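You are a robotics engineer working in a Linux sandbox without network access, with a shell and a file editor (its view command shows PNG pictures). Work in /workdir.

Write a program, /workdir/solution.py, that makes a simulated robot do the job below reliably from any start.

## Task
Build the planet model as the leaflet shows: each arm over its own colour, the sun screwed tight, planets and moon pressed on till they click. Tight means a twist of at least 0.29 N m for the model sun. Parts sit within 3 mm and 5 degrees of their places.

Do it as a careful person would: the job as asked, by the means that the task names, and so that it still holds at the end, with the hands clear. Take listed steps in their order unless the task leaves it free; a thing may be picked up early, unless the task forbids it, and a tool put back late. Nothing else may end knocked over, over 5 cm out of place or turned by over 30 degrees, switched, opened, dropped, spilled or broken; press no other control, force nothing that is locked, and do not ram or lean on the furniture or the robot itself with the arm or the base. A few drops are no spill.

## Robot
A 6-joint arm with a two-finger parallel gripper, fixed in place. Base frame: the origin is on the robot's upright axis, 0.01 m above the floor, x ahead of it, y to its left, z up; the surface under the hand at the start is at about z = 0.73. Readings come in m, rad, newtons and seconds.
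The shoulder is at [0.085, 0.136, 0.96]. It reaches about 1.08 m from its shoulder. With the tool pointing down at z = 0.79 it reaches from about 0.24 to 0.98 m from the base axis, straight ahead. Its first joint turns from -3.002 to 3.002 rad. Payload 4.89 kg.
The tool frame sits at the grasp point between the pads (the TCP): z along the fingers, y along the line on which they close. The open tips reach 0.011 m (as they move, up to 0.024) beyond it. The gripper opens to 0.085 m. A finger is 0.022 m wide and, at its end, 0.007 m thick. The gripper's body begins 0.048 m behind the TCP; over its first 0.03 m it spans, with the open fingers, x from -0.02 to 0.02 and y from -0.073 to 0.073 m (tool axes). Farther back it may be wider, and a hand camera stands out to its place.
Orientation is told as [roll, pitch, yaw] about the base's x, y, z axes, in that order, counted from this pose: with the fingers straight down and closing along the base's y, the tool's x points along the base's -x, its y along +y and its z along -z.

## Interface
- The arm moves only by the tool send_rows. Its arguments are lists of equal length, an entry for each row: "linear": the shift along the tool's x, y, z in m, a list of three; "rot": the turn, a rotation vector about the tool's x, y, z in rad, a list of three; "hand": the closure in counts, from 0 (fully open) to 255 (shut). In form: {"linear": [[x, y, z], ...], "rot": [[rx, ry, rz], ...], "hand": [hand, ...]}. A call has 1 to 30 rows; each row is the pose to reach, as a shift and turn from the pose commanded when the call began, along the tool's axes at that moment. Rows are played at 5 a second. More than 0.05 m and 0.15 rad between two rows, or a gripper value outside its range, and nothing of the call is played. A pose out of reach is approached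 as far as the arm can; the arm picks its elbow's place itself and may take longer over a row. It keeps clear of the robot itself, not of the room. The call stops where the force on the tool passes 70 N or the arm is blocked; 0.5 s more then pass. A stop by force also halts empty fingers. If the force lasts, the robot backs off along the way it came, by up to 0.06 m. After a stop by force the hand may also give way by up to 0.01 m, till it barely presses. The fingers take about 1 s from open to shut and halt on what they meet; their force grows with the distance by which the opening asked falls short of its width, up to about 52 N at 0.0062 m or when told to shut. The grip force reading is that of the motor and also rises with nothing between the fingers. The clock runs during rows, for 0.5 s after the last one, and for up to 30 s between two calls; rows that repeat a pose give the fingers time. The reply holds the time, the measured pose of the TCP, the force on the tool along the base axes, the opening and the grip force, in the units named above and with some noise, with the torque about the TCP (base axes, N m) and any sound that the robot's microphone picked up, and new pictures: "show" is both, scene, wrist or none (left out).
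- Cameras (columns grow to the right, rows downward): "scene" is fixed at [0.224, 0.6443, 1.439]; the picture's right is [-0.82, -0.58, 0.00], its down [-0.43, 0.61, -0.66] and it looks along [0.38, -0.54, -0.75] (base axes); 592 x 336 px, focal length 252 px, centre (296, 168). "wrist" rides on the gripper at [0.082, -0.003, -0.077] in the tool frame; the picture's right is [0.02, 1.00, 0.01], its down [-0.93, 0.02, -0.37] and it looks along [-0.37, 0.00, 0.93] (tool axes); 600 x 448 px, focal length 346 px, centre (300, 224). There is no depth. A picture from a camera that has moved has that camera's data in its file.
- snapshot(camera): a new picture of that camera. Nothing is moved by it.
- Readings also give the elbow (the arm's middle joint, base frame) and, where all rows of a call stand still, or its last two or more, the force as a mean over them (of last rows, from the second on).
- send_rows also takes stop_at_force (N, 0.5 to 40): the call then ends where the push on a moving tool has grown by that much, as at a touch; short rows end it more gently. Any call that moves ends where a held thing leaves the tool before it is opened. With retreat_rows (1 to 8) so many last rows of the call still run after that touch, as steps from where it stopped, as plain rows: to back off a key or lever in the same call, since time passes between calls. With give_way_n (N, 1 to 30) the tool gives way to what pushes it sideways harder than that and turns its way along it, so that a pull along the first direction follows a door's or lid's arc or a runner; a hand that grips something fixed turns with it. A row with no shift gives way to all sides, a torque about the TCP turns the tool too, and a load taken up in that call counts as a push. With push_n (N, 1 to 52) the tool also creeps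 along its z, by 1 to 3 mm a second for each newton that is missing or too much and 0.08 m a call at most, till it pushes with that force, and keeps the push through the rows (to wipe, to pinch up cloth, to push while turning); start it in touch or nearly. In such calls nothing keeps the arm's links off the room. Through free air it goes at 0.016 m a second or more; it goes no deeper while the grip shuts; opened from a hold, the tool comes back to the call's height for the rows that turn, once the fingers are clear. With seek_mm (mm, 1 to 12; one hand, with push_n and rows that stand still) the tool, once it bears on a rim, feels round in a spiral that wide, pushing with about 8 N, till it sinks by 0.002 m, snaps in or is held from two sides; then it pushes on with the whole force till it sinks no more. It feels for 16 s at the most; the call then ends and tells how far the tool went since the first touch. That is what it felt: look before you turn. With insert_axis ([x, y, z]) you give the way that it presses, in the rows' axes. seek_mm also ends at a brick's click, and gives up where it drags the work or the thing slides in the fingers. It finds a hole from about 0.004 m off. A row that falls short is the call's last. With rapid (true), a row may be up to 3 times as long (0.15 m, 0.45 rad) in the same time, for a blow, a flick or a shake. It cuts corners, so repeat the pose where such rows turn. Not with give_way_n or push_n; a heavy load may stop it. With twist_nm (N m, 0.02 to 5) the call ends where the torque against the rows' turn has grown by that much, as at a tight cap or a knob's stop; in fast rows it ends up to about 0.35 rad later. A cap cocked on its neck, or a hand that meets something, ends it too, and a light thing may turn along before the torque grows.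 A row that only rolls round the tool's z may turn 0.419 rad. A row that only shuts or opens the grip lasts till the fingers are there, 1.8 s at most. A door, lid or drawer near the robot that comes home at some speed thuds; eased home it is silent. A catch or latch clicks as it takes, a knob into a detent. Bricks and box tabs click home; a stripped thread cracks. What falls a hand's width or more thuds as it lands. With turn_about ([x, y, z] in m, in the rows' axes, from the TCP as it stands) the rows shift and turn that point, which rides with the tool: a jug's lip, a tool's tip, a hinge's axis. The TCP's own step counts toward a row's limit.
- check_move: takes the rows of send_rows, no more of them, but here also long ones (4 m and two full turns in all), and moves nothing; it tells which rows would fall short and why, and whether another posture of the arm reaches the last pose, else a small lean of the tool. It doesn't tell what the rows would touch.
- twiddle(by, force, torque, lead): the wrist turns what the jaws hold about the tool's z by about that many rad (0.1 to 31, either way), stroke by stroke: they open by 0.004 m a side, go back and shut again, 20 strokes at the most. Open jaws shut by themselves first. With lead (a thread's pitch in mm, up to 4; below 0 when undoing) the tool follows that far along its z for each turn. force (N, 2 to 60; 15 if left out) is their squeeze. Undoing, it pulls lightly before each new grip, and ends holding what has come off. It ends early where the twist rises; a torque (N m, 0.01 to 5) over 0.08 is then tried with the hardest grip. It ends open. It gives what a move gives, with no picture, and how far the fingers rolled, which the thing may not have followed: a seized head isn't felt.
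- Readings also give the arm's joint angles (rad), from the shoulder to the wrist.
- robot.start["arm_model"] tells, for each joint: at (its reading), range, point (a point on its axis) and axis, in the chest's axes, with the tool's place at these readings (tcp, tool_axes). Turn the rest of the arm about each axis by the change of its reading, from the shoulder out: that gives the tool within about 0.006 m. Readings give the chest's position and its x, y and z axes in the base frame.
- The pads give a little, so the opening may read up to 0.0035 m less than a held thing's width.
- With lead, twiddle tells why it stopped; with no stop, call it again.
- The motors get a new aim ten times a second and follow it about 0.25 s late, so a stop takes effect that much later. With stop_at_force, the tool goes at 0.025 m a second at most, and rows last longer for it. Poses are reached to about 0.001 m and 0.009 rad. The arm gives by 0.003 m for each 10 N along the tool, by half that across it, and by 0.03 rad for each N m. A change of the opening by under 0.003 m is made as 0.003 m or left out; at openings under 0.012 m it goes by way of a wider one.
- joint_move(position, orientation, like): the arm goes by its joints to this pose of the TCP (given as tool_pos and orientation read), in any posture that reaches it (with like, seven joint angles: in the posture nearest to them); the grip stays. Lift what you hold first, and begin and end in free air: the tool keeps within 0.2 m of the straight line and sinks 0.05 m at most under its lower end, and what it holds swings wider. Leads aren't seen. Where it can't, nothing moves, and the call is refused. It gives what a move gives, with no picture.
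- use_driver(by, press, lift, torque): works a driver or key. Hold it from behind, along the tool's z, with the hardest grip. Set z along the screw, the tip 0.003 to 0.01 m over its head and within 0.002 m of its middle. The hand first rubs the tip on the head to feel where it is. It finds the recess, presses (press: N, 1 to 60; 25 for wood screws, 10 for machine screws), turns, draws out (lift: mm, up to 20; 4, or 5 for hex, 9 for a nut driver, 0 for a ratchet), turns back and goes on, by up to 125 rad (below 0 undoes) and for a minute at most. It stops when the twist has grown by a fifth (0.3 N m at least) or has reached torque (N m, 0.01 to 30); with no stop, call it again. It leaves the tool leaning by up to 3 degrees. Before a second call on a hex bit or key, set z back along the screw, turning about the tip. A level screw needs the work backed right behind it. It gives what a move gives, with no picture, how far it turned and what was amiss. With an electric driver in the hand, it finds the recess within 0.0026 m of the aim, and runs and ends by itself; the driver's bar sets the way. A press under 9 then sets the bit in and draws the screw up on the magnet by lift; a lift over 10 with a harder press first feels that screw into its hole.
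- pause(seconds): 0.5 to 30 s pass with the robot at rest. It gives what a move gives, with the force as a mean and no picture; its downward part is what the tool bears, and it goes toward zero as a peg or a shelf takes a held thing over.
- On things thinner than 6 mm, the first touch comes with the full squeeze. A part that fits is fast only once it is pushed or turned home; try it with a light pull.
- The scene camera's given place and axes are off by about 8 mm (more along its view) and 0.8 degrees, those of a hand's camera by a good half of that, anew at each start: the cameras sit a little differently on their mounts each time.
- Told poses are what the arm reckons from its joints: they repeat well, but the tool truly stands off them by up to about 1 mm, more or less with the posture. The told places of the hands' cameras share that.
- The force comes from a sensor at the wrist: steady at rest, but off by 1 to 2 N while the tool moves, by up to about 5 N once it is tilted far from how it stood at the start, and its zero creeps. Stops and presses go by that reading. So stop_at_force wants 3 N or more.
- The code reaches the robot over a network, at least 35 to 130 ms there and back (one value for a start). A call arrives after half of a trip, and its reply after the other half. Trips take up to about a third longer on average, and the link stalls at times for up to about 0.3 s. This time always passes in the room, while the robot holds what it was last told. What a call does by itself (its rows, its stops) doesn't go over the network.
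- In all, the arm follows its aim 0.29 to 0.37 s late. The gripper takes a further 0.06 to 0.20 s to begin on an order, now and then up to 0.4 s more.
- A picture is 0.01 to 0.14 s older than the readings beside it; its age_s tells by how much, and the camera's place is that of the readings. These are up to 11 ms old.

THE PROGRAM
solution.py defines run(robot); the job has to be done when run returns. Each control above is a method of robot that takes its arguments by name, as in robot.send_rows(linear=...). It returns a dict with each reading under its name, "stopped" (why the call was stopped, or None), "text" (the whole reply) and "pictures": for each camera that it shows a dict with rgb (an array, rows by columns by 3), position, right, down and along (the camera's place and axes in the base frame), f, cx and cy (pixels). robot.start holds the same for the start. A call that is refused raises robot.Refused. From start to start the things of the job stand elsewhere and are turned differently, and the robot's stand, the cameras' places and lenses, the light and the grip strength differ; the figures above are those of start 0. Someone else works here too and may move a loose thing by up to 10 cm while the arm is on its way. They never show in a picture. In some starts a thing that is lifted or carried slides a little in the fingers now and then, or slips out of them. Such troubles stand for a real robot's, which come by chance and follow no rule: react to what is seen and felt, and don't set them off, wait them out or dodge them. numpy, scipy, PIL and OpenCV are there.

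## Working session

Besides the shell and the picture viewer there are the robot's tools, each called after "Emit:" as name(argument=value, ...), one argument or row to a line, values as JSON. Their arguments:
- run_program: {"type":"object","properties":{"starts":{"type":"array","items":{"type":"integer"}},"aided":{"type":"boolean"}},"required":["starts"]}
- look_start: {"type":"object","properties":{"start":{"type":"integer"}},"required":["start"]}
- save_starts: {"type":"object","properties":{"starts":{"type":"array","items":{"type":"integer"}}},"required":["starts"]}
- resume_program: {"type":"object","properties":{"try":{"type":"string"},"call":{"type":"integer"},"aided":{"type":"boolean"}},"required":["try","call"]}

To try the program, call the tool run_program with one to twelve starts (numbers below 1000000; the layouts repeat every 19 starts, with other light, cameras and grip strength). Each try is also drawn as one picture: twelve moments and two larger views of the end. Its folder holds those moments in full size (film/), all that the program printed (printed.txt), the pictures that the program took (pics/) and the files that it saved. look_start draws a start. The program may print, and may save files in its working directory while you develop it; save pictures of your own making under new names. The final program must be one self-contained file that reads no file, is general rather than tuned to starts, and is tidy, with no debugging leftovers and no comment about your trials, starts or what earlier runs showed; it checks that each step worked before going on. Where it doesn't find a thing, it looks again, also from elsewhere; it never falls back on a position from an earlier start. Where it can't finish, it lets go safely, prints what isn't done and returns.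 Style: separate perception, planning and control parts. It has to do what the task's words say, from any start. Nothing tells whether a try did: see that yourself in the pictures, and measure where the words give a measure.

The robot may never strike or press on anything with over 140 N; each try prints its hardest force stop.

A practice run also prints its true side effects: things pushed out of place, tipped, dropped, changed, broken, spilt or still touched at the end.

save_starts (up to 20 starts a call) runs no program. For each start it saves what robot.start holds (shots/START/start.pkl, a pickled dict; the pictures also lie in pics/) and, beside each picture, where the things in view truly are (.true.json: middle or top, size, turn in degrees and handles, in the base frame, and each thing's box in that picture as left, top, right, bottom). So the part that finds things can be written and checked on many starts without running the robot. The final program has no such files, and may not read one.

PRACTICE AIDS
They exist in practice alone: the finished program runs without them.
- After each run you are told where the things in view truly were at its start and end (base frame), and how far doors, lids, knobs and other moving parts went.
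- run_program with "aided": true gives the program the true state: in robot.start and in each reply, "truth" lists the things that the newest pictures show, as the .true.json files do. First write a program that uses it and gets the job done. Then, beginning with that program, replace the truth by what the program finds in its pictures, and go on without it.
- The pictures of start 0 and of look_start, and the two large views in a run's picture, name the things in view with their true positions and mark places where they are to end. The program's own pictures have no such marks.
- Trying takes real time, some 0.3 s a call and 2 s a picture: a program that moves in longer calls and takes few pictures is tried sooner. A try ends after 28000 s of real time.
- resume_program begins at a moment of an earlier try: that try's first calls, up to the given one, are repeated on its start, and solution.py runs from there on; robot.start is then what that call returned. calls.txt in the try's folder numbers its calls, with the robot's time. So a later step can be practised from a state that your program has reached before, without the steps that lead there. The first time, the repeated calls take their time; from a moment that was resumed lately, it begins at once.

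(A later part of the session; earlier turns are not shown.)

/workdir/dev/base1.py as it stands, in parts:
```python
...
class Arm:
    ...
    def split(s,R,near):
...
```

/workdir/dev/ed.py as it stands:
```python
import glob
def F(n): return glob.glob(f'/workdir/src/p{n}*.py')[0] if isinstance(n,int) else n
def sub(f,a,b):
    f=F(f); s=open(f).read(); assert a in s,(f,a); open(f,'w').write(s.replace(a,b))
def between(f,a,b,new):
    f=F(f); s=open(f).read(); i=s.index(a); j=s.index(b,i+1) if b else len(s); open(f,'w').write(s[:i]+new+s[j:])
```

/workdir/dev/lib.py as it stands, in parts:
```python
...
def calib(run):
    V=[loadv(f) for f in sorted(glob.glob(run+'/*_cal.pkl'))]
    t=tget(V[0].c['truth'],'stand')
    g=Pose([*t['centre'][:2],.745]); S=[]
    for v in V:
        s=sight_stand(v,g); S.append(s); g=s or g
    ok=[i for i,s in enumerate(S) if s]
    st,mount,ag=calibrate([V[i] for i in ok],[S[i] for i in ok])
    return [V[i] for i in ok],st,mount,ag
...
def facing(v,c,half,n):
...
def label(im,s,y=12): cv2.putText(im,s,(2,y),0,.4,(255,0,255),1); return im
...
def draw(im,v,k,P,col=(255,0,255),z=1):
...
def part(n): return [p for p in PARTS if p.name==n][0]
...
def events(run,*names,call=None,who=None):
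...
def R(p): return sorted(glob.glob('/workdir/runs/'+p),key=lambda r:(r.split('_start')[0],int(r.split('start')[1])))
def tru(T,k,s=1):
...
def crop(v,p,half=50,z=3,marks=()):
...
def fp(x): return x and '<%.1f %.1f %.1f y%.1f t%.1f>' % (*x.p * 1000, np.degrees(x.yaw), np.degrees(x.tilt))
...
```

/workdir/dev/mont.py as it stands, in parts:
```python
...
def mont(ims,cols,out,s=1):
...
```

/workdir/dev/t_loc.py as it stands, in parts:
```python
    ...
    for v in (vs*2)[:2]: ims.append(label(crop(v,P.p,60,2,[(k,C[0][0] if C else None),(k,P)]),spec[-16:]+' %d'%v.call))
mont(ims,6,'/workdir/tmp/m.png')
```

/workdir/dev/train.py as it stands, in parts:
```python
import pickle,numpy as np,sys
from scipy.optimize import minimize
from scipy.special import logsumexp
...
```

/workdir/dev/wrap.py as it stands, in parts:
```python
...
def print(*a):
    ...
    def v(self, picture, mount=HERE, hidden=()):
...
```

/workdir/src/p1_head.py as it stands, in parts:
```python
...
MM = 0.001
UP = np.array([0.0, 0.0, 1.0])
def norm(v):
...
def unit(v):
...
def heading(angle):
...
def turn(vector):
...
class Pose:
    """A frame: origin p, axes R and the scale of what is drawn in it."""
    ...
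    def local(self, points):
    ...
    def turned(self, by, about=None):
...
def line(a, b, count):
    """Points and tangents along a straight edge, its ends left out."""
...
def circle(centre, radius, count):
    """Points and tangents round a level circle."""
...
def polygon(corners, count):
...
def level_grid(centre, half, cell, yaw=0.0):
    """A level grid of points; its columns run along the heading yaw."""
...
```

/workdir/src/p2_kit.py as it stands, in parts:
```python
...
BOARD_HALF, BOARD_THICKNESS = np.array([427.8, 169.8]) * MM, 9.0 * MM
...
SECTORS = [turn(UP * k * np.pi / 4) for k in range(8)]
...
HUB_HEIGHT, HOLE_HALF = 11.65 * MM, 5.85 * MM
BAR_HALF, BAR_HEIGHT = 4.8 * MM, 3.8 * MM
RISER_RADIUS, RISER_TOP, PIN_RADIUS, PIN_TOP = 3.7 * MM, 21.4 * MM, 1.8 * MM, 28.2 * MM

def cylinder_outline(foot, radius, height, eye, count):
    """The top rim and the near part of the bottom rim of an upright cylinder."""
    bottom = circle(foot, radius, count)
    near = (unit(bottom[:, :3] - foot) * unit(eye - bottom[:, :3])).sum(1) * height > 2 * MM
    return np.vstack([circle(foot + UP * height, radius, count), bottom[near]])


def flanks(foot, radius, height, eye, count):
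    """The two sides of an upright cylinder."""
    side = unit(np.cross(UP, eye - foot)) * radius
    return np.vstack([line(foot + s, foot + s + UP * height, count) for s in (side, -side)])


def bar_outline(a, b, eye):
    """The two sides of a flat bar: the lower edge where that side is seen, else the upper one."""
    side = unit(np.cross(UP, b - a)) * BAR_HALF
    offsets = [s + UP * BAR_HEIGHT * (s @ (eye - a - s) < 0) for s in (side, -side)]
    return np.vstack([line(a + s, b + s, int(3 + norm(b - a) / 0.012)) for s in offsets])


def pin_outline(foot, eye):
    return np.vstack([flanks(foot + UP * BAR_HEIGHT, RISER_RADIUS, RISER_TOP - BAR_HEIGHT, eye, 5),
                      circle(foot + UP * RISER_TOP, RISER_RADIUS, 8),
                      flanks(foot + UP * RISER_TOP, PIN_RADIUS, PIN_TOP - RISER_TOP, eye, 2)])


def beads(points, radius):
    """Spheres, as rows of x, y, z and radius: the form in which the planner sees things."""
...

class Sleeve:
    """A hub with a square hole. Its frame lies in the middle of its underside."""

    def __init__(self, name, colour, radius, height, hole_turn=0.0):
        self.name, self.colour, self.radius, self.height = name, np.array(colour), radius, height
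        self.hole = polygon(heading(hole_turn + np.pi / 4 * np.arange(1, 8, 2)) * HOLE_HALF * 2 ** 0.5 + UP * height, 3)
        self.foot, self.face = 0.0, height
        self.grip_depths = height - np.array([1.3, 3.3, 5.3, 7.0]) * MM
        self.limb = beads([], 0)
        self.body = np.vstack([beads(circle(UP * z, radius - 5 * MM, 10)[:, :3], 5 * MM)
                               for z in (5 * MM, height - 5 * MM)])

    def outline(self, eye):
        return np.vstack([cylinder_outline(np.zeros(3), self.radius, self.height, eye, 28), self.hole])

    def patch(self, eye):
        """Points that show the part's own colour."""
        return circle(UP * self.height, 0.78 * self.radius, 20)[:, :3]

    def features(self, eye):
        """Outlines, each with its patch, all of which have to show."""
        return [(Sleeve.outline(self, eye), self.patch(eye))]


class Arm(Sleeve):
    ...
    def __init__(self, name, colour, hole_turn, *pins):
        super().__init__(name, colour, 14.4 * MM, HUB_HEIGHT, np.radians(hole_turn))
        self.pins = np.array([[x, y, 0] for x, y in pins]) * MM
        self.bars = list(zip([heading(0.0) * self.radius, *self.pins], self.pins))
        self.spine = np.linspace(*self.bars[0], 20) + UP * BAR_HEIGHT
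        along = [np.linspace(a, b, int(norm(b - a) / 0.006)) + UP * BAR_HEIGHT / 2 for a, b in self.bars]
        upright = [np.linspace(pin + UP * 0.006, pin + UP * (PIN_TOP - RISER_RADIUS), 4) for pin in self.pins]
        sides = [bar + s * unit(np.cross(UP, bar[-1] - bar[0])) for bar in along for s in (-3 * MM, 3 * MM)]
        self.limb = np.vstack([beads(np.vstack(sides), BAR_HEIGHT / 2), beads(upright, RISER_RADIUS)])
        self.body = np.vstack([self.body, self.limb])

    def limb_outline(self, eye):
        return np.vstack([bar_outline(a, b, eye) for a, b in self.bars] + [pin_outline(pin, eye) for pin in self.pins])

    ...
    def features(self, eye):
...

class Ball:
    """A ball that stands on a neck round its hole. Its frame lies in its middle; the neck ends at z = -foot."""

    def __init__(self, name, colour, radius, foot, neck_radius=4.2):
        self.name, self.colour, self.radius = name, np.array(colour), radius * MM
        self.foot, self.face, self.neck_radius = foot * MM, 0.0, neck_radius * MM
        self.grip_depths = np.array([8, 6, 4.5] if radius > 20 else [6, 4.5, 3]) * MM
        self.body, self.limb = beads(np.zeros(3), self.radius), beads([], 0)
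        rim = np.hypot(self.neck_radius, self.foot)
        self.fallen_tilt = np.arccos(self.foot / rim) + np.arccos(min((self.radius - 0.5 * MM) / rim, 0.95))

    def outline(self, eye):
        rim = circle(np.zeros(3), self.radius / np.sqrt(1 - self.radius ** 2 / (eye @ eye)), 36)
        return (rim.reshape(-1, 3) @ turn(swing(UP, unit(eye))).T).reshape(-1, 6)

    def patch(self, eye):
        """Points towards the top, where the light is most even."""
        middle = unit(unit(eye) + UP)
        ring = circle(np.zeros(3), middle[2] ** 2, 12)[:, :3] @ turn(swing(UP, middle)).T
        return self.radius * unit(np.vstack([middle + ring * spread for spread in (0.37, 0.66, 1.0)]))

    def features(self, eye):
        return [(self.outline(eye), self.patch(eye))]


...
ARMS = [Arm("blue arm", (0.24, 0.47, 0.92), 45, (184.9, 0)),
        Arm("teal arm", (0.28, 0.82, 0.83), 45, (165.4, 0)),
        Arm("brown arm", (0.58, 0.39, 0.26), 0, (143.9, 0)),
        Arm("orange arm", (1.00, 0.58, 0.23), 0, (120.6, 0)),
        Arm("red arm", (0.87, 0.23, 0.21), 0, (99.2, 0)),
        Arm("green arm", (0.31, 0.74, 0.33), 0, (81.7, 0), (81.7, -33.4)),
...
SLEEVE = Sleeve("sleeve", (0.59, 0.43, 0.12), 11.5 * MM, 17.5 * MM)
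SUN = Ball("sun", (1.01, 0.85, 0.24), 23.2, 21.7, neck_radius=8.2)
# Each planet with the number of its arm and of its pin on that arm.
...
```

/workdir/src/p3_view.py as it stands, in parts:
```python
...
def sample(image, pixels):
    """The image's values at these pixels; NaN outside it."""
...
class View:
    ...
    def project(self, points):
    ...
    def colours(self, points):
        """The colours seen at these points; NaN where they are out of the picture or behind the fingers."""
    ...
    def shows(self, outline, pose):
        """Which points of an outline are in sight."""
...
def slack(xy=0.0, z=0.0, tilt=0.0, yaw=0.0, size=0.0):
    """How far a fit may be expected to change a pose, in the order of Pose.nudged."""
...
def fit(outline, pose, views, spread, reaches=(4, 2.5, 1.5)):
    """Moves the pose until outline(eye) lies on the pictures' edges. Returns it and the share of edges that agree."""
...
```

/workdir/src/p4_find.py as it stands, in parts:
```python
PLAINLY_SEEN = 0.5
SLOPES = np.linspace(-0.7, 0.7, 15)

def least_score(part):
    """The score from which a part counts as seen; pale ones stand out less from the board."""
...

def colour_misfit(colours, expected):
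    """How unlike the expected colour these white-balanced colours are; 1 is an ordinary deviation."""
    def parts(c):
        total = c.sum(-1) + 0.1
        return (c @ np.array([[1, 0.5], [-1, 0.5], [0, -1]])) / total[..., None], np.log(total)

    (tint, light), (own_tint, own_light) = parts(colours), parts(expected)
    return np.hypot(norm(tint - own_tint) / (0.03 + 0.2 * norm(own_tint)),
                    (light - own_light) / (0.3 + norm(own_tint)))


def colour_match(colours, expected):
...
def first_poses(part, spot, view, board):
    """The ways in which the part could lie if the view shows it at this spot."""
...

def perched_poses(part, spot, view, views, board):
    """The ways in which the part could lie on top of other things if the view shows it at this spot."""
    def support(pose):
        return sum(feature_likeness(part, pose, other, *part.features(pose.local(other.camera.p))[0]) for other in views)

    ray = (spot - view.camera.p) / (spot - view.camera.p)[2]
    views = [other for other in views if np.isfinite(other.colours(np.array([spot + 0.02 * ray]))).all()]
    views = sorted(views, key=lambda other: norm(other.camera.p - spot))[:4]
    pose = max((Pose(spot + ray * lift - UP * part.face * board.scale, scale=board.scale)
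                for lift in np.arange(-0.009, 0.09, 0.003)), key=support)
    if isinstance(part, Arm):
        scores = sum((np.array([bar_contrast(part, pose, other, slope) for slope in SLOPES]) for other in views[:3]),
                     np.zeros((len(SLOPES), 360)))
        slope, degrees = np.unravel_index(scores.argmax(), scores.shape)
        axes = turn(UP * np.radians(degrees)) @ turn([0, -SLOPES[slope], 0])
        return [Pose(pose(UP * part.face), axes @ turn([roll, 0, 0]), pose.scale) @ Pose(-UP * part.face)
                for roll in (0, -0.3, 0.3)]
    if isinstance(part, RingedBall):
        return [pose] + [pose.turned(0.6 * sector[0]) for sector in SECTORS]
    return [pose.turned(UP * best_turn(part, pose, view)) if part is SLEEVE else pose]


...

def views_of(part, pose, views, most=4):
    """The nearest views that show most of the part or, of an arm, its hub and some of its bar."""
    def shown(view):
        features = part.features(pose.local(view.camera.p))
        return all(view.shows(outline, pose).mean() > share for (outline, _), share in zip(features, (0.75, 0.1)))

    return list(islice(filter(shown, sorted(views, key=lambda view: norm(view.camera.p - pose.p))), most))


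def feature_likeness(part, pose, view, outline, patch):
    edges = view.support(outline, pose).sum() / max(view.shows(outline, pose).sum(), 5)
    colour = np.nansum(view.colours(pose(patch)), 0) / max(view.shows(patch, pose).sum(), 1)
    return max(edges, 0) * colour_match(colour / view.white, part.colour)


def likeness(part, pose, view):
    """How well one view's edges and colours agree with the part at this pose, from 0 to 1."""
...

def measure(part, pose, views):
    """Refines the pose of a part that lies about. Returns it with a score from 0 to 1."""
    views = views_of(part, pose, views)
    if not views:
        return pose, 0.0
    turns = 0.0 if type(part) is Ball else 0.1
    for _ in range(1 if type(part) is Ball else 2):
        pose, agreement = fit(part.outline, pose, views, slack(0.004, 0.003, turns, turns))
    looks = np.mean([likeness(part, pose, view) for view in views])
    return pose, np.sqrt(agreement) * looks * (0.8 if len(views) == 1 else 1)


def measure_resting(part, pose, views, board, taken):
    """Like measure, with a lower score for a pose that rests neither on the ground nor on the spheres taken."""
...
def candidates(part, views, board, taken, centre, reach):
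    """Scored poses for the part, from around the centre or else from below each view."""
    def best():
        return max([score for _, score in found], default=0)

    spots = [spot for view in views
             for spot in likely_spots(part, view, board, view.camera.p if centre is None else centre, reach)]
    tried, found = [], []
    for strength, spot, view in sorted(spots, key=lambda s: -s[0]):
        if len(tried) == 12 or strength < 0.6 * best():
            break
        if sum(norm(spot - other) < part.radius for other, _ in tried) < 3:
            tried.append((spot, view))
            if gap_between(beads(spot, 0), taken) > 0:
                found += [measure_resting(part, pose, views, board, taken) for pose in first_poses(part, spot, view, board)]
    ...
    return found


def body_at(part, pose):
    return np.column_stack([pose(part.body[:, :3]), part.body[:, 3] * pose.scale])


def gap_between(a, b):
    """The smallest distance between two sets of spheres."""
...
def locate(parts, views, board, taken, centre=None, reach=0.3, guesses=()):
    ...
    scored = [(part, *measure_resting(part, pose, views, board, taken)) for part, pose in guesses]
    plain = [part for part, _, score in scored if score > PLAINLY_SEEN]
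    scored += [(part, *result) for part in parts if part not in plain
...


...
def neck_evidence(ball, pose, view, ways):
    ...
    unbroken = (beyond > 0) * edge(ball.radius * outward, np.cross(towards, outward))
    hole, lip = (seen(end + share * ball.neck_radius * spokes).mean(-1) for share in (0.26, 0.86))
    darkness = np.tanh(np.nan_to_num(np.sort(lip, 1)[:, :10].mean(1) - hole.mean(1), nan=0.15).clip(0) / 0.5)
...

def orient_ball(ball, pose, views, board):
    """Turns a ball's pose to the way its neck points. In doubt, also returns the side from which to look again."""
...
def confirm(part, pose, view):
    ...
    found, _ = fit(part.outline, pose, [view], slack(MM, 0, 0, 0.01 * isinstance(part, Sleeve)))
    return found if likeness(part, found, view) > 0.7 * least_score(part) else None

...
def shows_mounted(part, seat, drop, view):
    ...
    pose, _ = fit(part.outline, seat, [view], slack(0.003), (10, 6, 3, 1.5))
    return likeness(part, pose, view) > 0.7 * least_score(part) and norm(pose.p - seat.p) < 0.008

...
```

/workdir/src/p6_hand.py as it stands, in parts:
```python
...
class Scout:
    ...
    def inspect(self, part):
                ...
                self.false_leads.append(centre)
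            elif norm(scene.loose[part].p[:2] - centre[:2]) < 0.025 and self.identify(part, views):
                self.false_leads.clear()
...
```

```bash
cd /workdir/dev; python - <<'E'
from lib import *
ims=[]; run=R('025_start17')[0]
for call in (613,640):
    n,c,(k,P,V,b),r,T=next(events(run,'orient_ball',call=call))
    ims+=[label(facing(v,P.p,.028,160),'%d'%v.call) for v in V]
run=R('025_start24')[0]
n,c,(_,k,V),r,T=next(events(run,'identify',call=759))
P=Pose([.8157,.5064,.7568],turn(UP*np.radians(-90.9)),next(events(run,'calibrate'))[3][0].scale)
for nm in ('orange arm','brown arm'):
    k=part(nm); Q,s=measure(k,P,V); print(nm,fp(Q),s,[[round(float(feature_likeness(k,Q,v,*f)),2) for f in k.features(Q.local(v.camera.p))] for v in V])
print([np.nanmean(v.colours(P(k.patch(None))),0)/v.white for v in V],V[0].white)
mont(ims,7,'/workdir/tmp/m.png'); a=cv2.imread('/workdir/tmp/m.png')
b=np.hstack([draw(v.c['rgb'][:,:,::-1].copy(),v,part('orange arm'),P) for v in V]); b=cv2.resize(b,(a.shape[1],int(b.shape[0]*a.shape[1]/b.shape[1])))
cv2.imwrite('/workdir/tmp/m.png',np.vstack([a,b]))
n,c,a,r,T=next(events(run,'locate')); print({k.name:fp(p) for k,p in r.items() if k in ARMS[2:5]})
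for nm in ('orange arm','brown arm'):
    print(nm,[(fp(p),round(s,2)) for p,s in sorted(candidates(part(nm),a[1],a[2],a[3],None,.3),key=lambda x:-x[1])[:6]])
E
```

```text
orange arm <815.7 506.4 756.8 y-90.8 t1.2> 0.3926685765801648 [[0.26, 0.16], [0.73, 0.81]]
brown arm <816.1 506.5 756.7 y-91.1 t0.4> 0.3797306565924187 [[0.34, 0.31], [0.6, 0.62]]
[array([0.8797, 0.7732, 0.7117], dtype=float32), array([0.5924, 0.3515, 0.1686], dtype=float32)] [0.7366 0.7996 0.7207]
{'red arm': '<684.7 542.3 755.8 y-120.8 t0.5>', 'brown arm': '<816.1 507.0 757.1 y-90.9 t1.2>', 'orange arm': '<720.4 411.2 755.9 y86.4 t0.7>'}
orange arm [('<720.4 411.3 756.0 y86.4 t1.1>', np.float64(0.49)), ('<720.4 411.3 756.0 y86.4 t1.2>', np.float64(0.49)), ('<720.3 411.3 756.0 y86.3 t1.4>', np.float64(0.49)), ('<720.4 411.3 756.0 y86.4 t1.2>', np.float64(0.49)), ('<720.4 411.3 755.9 y86.4 t1.1>', np.float64(0.49)), ('<720.3 411.3 755.9 y86.3 t1.3>', np.float64(0.49))]
brown arm [('<816.1 507.0 757.1 y-90.9 t1.2>', np.float64(0.54)), ('<816.2 507.1 757.0 y-90.8 t1.9>', np.float64(0.52)), ('<817.5 508.6 751.7 y-91.0 t4.0>', np.float64(0.27)), ('<720.2 402.7 756.3 y86.7 t2.5>', np.float64(0.14)), ('<720.1 402.6 756.2 y86.6 t3.2>', np.float64(0.14)), ('<725.4 332.1 761.4 y91.6 t4.3>', np.float64(0.13))]
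```

View /workdir/tmp/m.png

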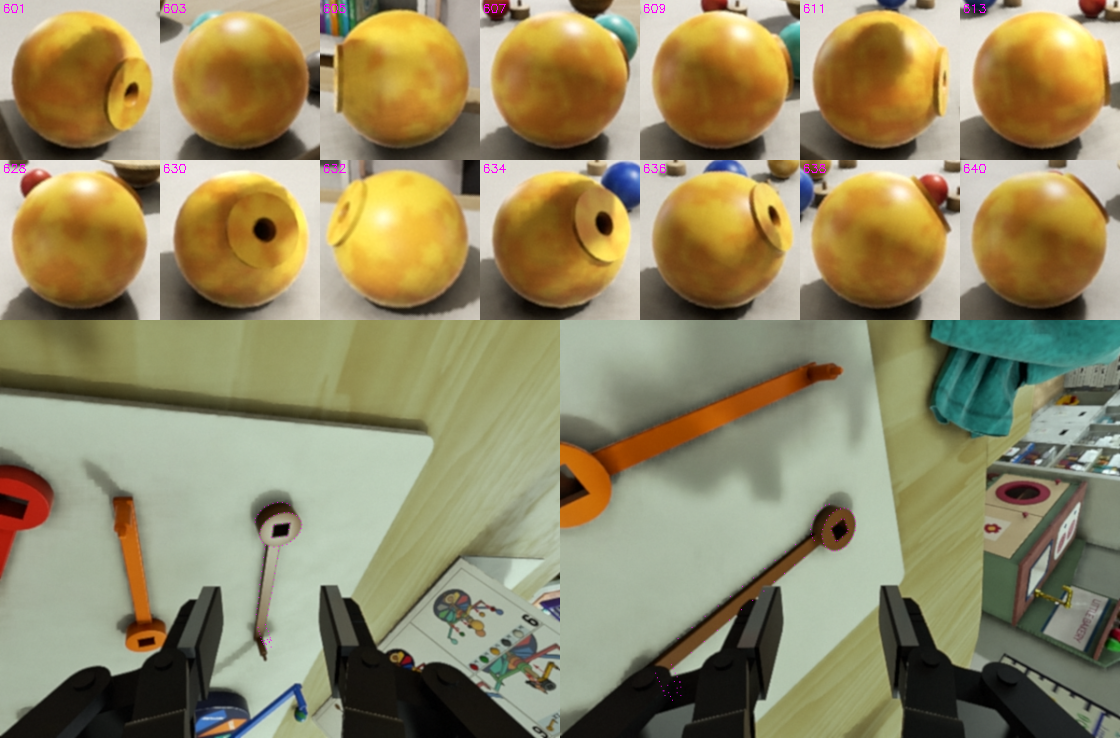

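```bash
cd /workdir; cat > /tmp/e.py <<'E'
import sys; sys.path.insert(0,'/workdir/dev')
from ed import *
sub(1,'from scipy.optimize','from scipy.ndimage import maximum_filter\nfrom scipy.optimize')
between(2,'def cylinder_outline(','def pin_outline(','''def flanks(foot, radius, height, eye, count):
    """The two sides of an upright cylinder."""
    side = unit(np.cross(UP, eye - foot)) * radius
    return np.vstack([line(foot + s, foot + s + UP * height, count) for s in (side, -side)])


def bar_outline(a, b, eye):
    """The two outermost of a flat bar's four long edges."""
    side = unit(np.cross(UP, b - a)) * BAR_HALF
    offsets = sorted((s + UP * z for s in (side, -side) for z in (0, BAR_HEIGHT)), key=np.cross(b - a, eye - a).dot)
    return np.vstack([line(a + s, b + s, int(3 + norm(b - a) / 0.012)) for s in offsets[::3]])


''')
between(2,'        self.hole = polygon(','        self.limb = beads([], 0)','''        self.rim = circle(np.zeros(3), radius, 28)
        self.hole = polygon(heading(hole_turn + np.pi / 4 * np.arange(1, 8, 2)) * HOLE_HALF * 2 ** 0.5, 3)
        self.foot, self.face = 0.0, height
        self.handles = [Handle(UP * height, 2 * radius, height - np.array([1.3, 3.3, 5.3, 7.0]) * MM, FROM_ABOVE)]
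''')
between(2,'''    def outline(self, eye):
        return np.vstack([cylinder''','    def features','''    def outline(self, eye):
        """The end that faces the eye, with its hole, and the near part of the other end's rim."""
        far, near = np.outer([0, self.height][::1 if eye[2] > self.height / 2 else -1], np.eye(6)[2])
        seen = (unit(self.rim[:, :3]) * unit(eye - self.rim[:, :3])).sum(1) * self.height > 2 * MM
        return np.vstack([self.rim + near, self.hole + near, self.rim[seen] + far])

    def patch(self, eye):
        """Points that show the part's own colour."""
        return circle(UP * self.height * np.clip(0.5 + unit(eye)[2], 0, 1), 0.78 * self.radius, 20)[:, :3]

''')
sub(2,'''class Sleeve:''','''# Where a part can be held: a point, the width there, how far the finger tips go past it, the hand's yaws and pitches.
Handle = namedtuple("Handle", "point width depths angles")
FROM_ABOVE = np.radians(list(product(range(0, 360, 10), range(-48, 49, 6))))
FROM_BELOW = np.radians(list(product((90, -90), (127, 133, -127, -133))))


class Sleeve:''')
sub(2,'''        self.body = np.vstack([self.body, self.limb])
''','''        self.body = np.vstack([self.body, self.limb])
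        self.risers = np.vstack([np.linspace(pin + UP * 0.01, pin + UP * RISER_TOP, 5) for pin in self.pins])
        self.handles += [Handle(point, 2 * RISER_RADIUS, [4 * MM, 2 * MM], FROM_BELOW) for point in self.risers]
''')
between(2,'    def limb_outline(','class Ball','''    def limb_features(self, eye):
        return [(np.vstack([bar_outline(a, b, eye) for a, b in self.bars]), self.spine),
                (np.vstack([pin_outline(pin, eye) for pin in self.pins]), self.risers)]

    def limb_outline(self, eye):
        return np.vstack([outline for outline, _ in self.limb_features(eye)])

    def outline(self, eye):
        return np.vstack([super().outline(eye), self.limb_outline(eye)])

    def features(self, eye):
        return super().features(eye) + self.limb_features(eye)


''')
sub(2,'neck_radius=4.2):','neck_radius=4.2, hole_radius=2.1):')
sub(2,'''        self.foot, self.face, self.neck_radius = foot * MM, 0.0, neck_radius * MM
        self.grip_depths = np.array([8, 6, 4.5] if radius > 20 else [6, 4.5, 3]) * MM
''','''        self.foot, self.face, self.neck_radius, self.hole_radius = foot * MM, 0.0, neck_radius * MM, hole_radius * MM
        depths = np.array([8, 6, 4.5] if radius > 20 else [6, 4.5, 3]) * MM
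        self.handles = [Handle(np.zeros(3), 2 * self.radius, depths, FROM_ABOVE)]
''')
sub(2,'neck_radius=8.2)','neck_radius=11.6, hole_radius=3.65)')
sub(2,'self.radius / np.sqrt(1 - self.radius ** 2 / (eye @ eye))','self.radius * (1 + 0.5 * self.radius ** 2 / (eye @ eye))')
sub(4,'(seen(end + share * ball.neck_radius * spokes).mean(-1) for share in (0.26, 0.86))','(seen(end + share * ball.hole_radius * spokes).mean(-1) for share in (0.52, 1.7))')
between(4,'def perched_poses(','def views_of(','''def colour_blobs(part, views, board, taken, centre, reach):
    """The points in space, outside the spheres taken, at which the views agree best on a lump of the part's colour."""
    cell = part.radius / 2.5
    area = (board.p, BOARD_HALF + 0.16) if centre is None else (np.append(centre[:2], board.p[2]), reach)
    grid = level_grid(*area, cell, board.yaw)
    heights = np.arange(-0.004, 0.09, 1.5 * cell)
    votes, voters = np.zeros((2, len(heights), *grid.shape[:2]))
    for view in views:
        match = colour_match(view.image / view.white, part.colour).astype("f4")
        size = view.f * part.radius * view.camera.R[2, 2] / (board.p[2] - view.camera.p[2])
        lumps = cv2.GaussianBlur(match, (0, 0), 0.55 * size) - cv2.GaussianBlur(match, (0, 0), 1.3 * size)
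        lumps[np.isnan(view.image[..., 0])] = np.nan
        near = norm(grid[..., :2] - view.camera.p[:2]) < 0.35
        for k, height in enumerate(heights):
            vote = sample(lumps, view.project(grid + UP * height))
            votes[k] += np.nan_to_num(vote) * near
            voters[k] += np.isfinite(vote) * near
    votes /= voters + 1
    peaks = np.argwhere((votes == maximum_filter(votes, 7)) & (votes > 0.03))
    points = (grid[row, column] + UP * heights[k] for k, row, column in sorted(peaks, key=lambda i: -votes[tuple(i)]))
    return islice((point for point in points if gap_between(beads(point, 0), taken) > MM), 6)


def tumbled_poses(part, middle, views, scale):
    """The ways in which a part that has fallen could lie with the middle of its hub or ball at this point."""
    views = sorted((view for view in views if np.isfinite(view.colours(middle[None])).all()),
                   key=lambda view: norm(view.camera.p - middle))[:4]
    if not views:
        return []
    if isinstance(part, Arm):
        scores = [sum(bar_contrast(part, middle, view, slope) for view in views) for slope in SLOPES]
        slope, degrees = np.unravel_index(np.argmax(scores), np.shape(scores))
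        along = turn(UP * np.radians(degrees)) @ turn([0, -SLOPES[slope], 0])
        raised = turn([0, -(HUB_HEIGHT - BAR_HEIGHT) / part.pins[0, 0] * 0.7, 0])
        attitudes = [along @ turn([roll, 0, 0]) @ raised for roll in np.arange(12) * np.pi / 6]
    elif part is SLEEVE:
        upright = turn(UP * best_turn(part, Pose(middle - UP * part.face / 2), views[0]))
        attitudes = [upright] + [turn(heading(k * np.pi / 8) * np.pi / 2) for k in range(8)]
    else:
        attitudes = [np.eye(3)] + [turn(0.6 * sector[0]) for sector in SECTORS if isinstance(part, RingedBall)]
    turns = 0.0 if type(part) is Ball else 0.1
    return [fit(part.outline, Pose(middle, axes, scale) @ Pose(-UP * part.face / 2), views,
                slack(0.004, 0.005, turns, turns), (9, 6))[0] for axes in attitudes]


def limb_support(arm, pose, view):
    return view.support(arm.limb_outline(pose.local(view.camera.p)), pose).sum()


def bar_contrast(arm, hub, view, slope=0.0):
    """For each degree round the hub at this point, how plainly a bar of the hub's colour runs that way."""
    ways = circle(UP * np.sin(slope), np.cos(slope), 360)[:, None, None, :3]
    across = np.array([[-1.8], [-0.4], [0.4], [1.8]]) * BAR_HALF * unit(np.cross(ways, view.camera.p - hub))
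    own = mean_colour(view.colours(circle(hub + UP * 4 * MM, 0.75 * arm.radius, 20)[:, :3]))
    colours = view.colours(hub + arm.spine[1::2, :1, None] * ways + across)
    return colour_match(colours / view.white, own / view.white).mean(1) @ [-1, 1, 1, -1]


def best_turn(part, pose, view):
    """The heading in which the view shows an arm's bar, or the sides of the sleeve's hole."""
    if isinstance(part, Arm):
        rough = np.radians(bar_contrast(part, pose(UP * 0.8 * BAR_HEIGHT), view).argmax())
        return max(rough + np.linspace(-0.012, 0.012, 13) / part.pins[0, 0],
                   key=lambda angle: limb_support(part, pose.turned(UP * angle), view))
    angles = np.radians(np.arange(0, 90, 3))
    corners = heading(angles[:, None] + np.pi / 4 * np.arange(1, 8, 2)) * 1.15 * HOLE_HALF + UP * part.height
    return angles[np.argmin(np.nansum(view.colours(pose(corners)), (1, 2)))]


''')
between(4,'def feature_likeness(','def measure(','''def likeness(part, pose, views, features=None):
    """How well the views' edges and colours agree with all features of the part at this pose, from 0 to 1."""
    def score(view, outline, patch):
        shown = view.shows(outline, pose)
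        edges = view.support(outline, pose).sum() / max(shown.sum(), 5)
        colour = colour_match(mean_colour(view.colours(pose(patch))) / view.white, part.colour)
        return max(edges, 0) * colour * shown.mean(), shown.mean()

    pose = Pose(pose.p, scale=pose.scale) if type(part) is Ball else pose
    scores, weights = np.sum([[score(view, *feature) for feature in (features or part.features)(pose.local(view.camera.p))]
                              for view in views], 0).T
    return np.prod((scores + 0.01) / (weights + 0.05)) ** (1 / len(scores))


''')
sub(4,'''    looks = np.mean([likeness(part, pose, view) for view in views])
    return pose, np.sqrt(agreement) * looks * (''','''    return pose, np.sqrt(agreement) * likeness(part, pose, views) * (''')
sub(4,'likeness(part, found, view)','likeness(part, found, [view])')
sub(4,'likeness(part, pose, view) >','likeness(part, pose, [view]) >')
sub(4,'''def colour_misfit(''','''def mean_colour(colours):
    return np.nansum(colours, 0) / max(np.isfinite(colours[:, 0]).sum(), 1)


def colour_misfit(''')
between(4,'''        if len(tried) == 12''','def body_at','''        if len(tried) == 10 or strength < 0.6 * best():
            break
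        if sum(norm(spot - other) < part.radius for other in tried) < 3 and gap_between(beads(spot, 0), taken) > 0:
            tried.append(spot)
            found += scored(first_poses(part, spot, view, board))
    if views and best() < 2 * least_score(part):
        for middle in colour_blobs(part, views, board, taken, centre, reach):
            found += scored(tumbled_poses(part, middle, views, board.scale)) if best() < 2 * least_score(part) else []
    return found


''')
sub(4,'''    def best():
''','''    def scored(poses):
        return [measure_resting(part, pose, views, board, taken) for pose in poses]

    def best():
''')
sub(4,'PLAINLY_SEEN = 0.5\n','')
sub(4,'score > PLAINLY_SEEN]','score > 2 * least_score(part)]')
E
python /tmp/e.py; cd dev; cat > t_loc.py <<'E'
from lib import *
ims=[]
for spec in sys.argv[1:]:
    rn,call,name=spec.split(':'); k=part(name); run=R(rn)[0]
    calls=[int(l.split()[0]) for l in open(run+'/log.txt') if ' locate (' in l]
    n,c,a,r,T=next(events(run,'locate',call=min(x for x in calls if x>=int(call))))
    parts,V,board,taken,*area=a; t=tru(T,k,board.scale); t0=time.time()
    C=sorted(candidates(k,V,board,taken,*(area[:2] or (None,.3))),key=lambda x:-x[1]); print(spec,c,len(V),t and (t['centre'],t['yaw'],t['tilt']),'%.1fs'%(time.time()-t0))
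    seen=[]
    for p,s in C:
        if len(seen)<3 and all(norm(p.p-q.p)>.02 or p.R[:,2]@q.R[:,2]<.8 for q in seen): seen.append(p); print('  ',fp(p),'%.2f gap %.4f'%(s,gap_between(body_at(k,p),taken)))
    P=np.array(t['centre']) if t else C[0][0].p
    vs=sorted([v for v in V if np.isfinite(v.colours(P[None])).all()],key=lambda v:norm(v.camera.p-P))
    for v in (vs*2)[:2]: ims.append(label(crop(v,P,140,1,[(k,C[0][0] if C else None)]),spec[-16:]+' %d'%v.call))
mont(ims,4,'/workdir/tmp/m.png')
E
python t_loc.py "025_start12:90:teal arm" "025_start13:185:blue arm" "025_start17:200:teal arm" "025_start20:60:brown arm" "025_start25:70:blue arm" "025_start24:759:brown arm"; grep -n "inspect ( teal" ../runs/025_start17/log.txt | cut -c1-160
```

```text
025_start12:90:teal arm 153 22 ([0.869, 0.527, 0.765], -77.0, 90) 4.5s
   <860.3 605.1 757.5 y-75.2 t5.3> 0.14 gap 0.0140
   <831.3 781.2 756.5 y174.0 t4.9> 0.04 gap 0.1554
   <798.8 721.9 753.1 y-78.1 t19.2> 0.04 gap 0.0097
025_start13:185:blue arm 244 22 ([0.849, 0.361, 0.757], 80.0, 90) 4.5s
   <952.5 306.3 746.9 y81.6 t0.3> 0.09 gap -0.0096
   <823.5 278.6 748.3 y80.3 t1.5> 0.07 gap 0.0243
   <862.4 448.3 758.4 y-99.1 t90.9> 0.06 gap 0.0269
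025_start17:200:teal arm 257 22 ([0.671, 0.233, 0.76], -115.0, 175) 4.7s
   <704.1 306.3 754.2 y-115.1 t2.0> 0.24 gap 0.0118
   <753.0 734.6 744.2 y149.6 t15.8> 0.08 gap 0.1326
   <822.0 740.7 757.9 y83.8 t9.2> 0.07 gap 0.1328
025_start20:60:brown arm 76 2 ([0.945, -0.188, 0.754], 54.0, 0) 1.5s
   <908.3 -240.4 739.4 y54.1 t1.2> 0.42 gap -0.0082
   <884.3 -234.2 758.1 y45.1 t8.3> 0.20 gap -0.0010
   <861.6 -109.1 739.8 y-161.6 t1.0> 0.09 gap -0.0086
025_start25:70:blue arm 133 22 ([0.309, 0.68, 0.758], -104.0, 2) 4.5s
   <330.6 766.3 745.8 y-104.1 t1.6> 0.50 gap 0.0007
   <333.4 766.1 755.7 y-103.3 t150.4> 0.21 gap 0.0022
   <364.6 754.2 739.4 y125.1 t1.5> 0.10 gap -0.0099
025_start24:759:brown arm 759 2 ([0.814, 0.44, 0.771], -91.0, 0) 1.3s
   <816.1 506.5 756.7 y-91.1 t0.3> 0.34 gap 0.0352
   <914.5 439.4 823.9 y13.8 t152.3> 0.06 gap 0.0348
   <924.2 427.1 764.1 y3.8 t27.3> 0.02 gap -0.0042
329: 184  390.0 inspect ( teal arm) -> <846.8 449.2 752.7 y93.0 t0.2>  TRUE@184 [0.843, 0.529, 0.768] y93.0 t0 z[0.753, 0.782]
459: 263  543.0 inspect ( teal arm) -> <704.0 305.2 754.3 y-116.4 t7.4> 4.3s TRUE@263 [0.671, 0.233, 0.76] y-115.0 t175 z[0.737, 0.783]
```

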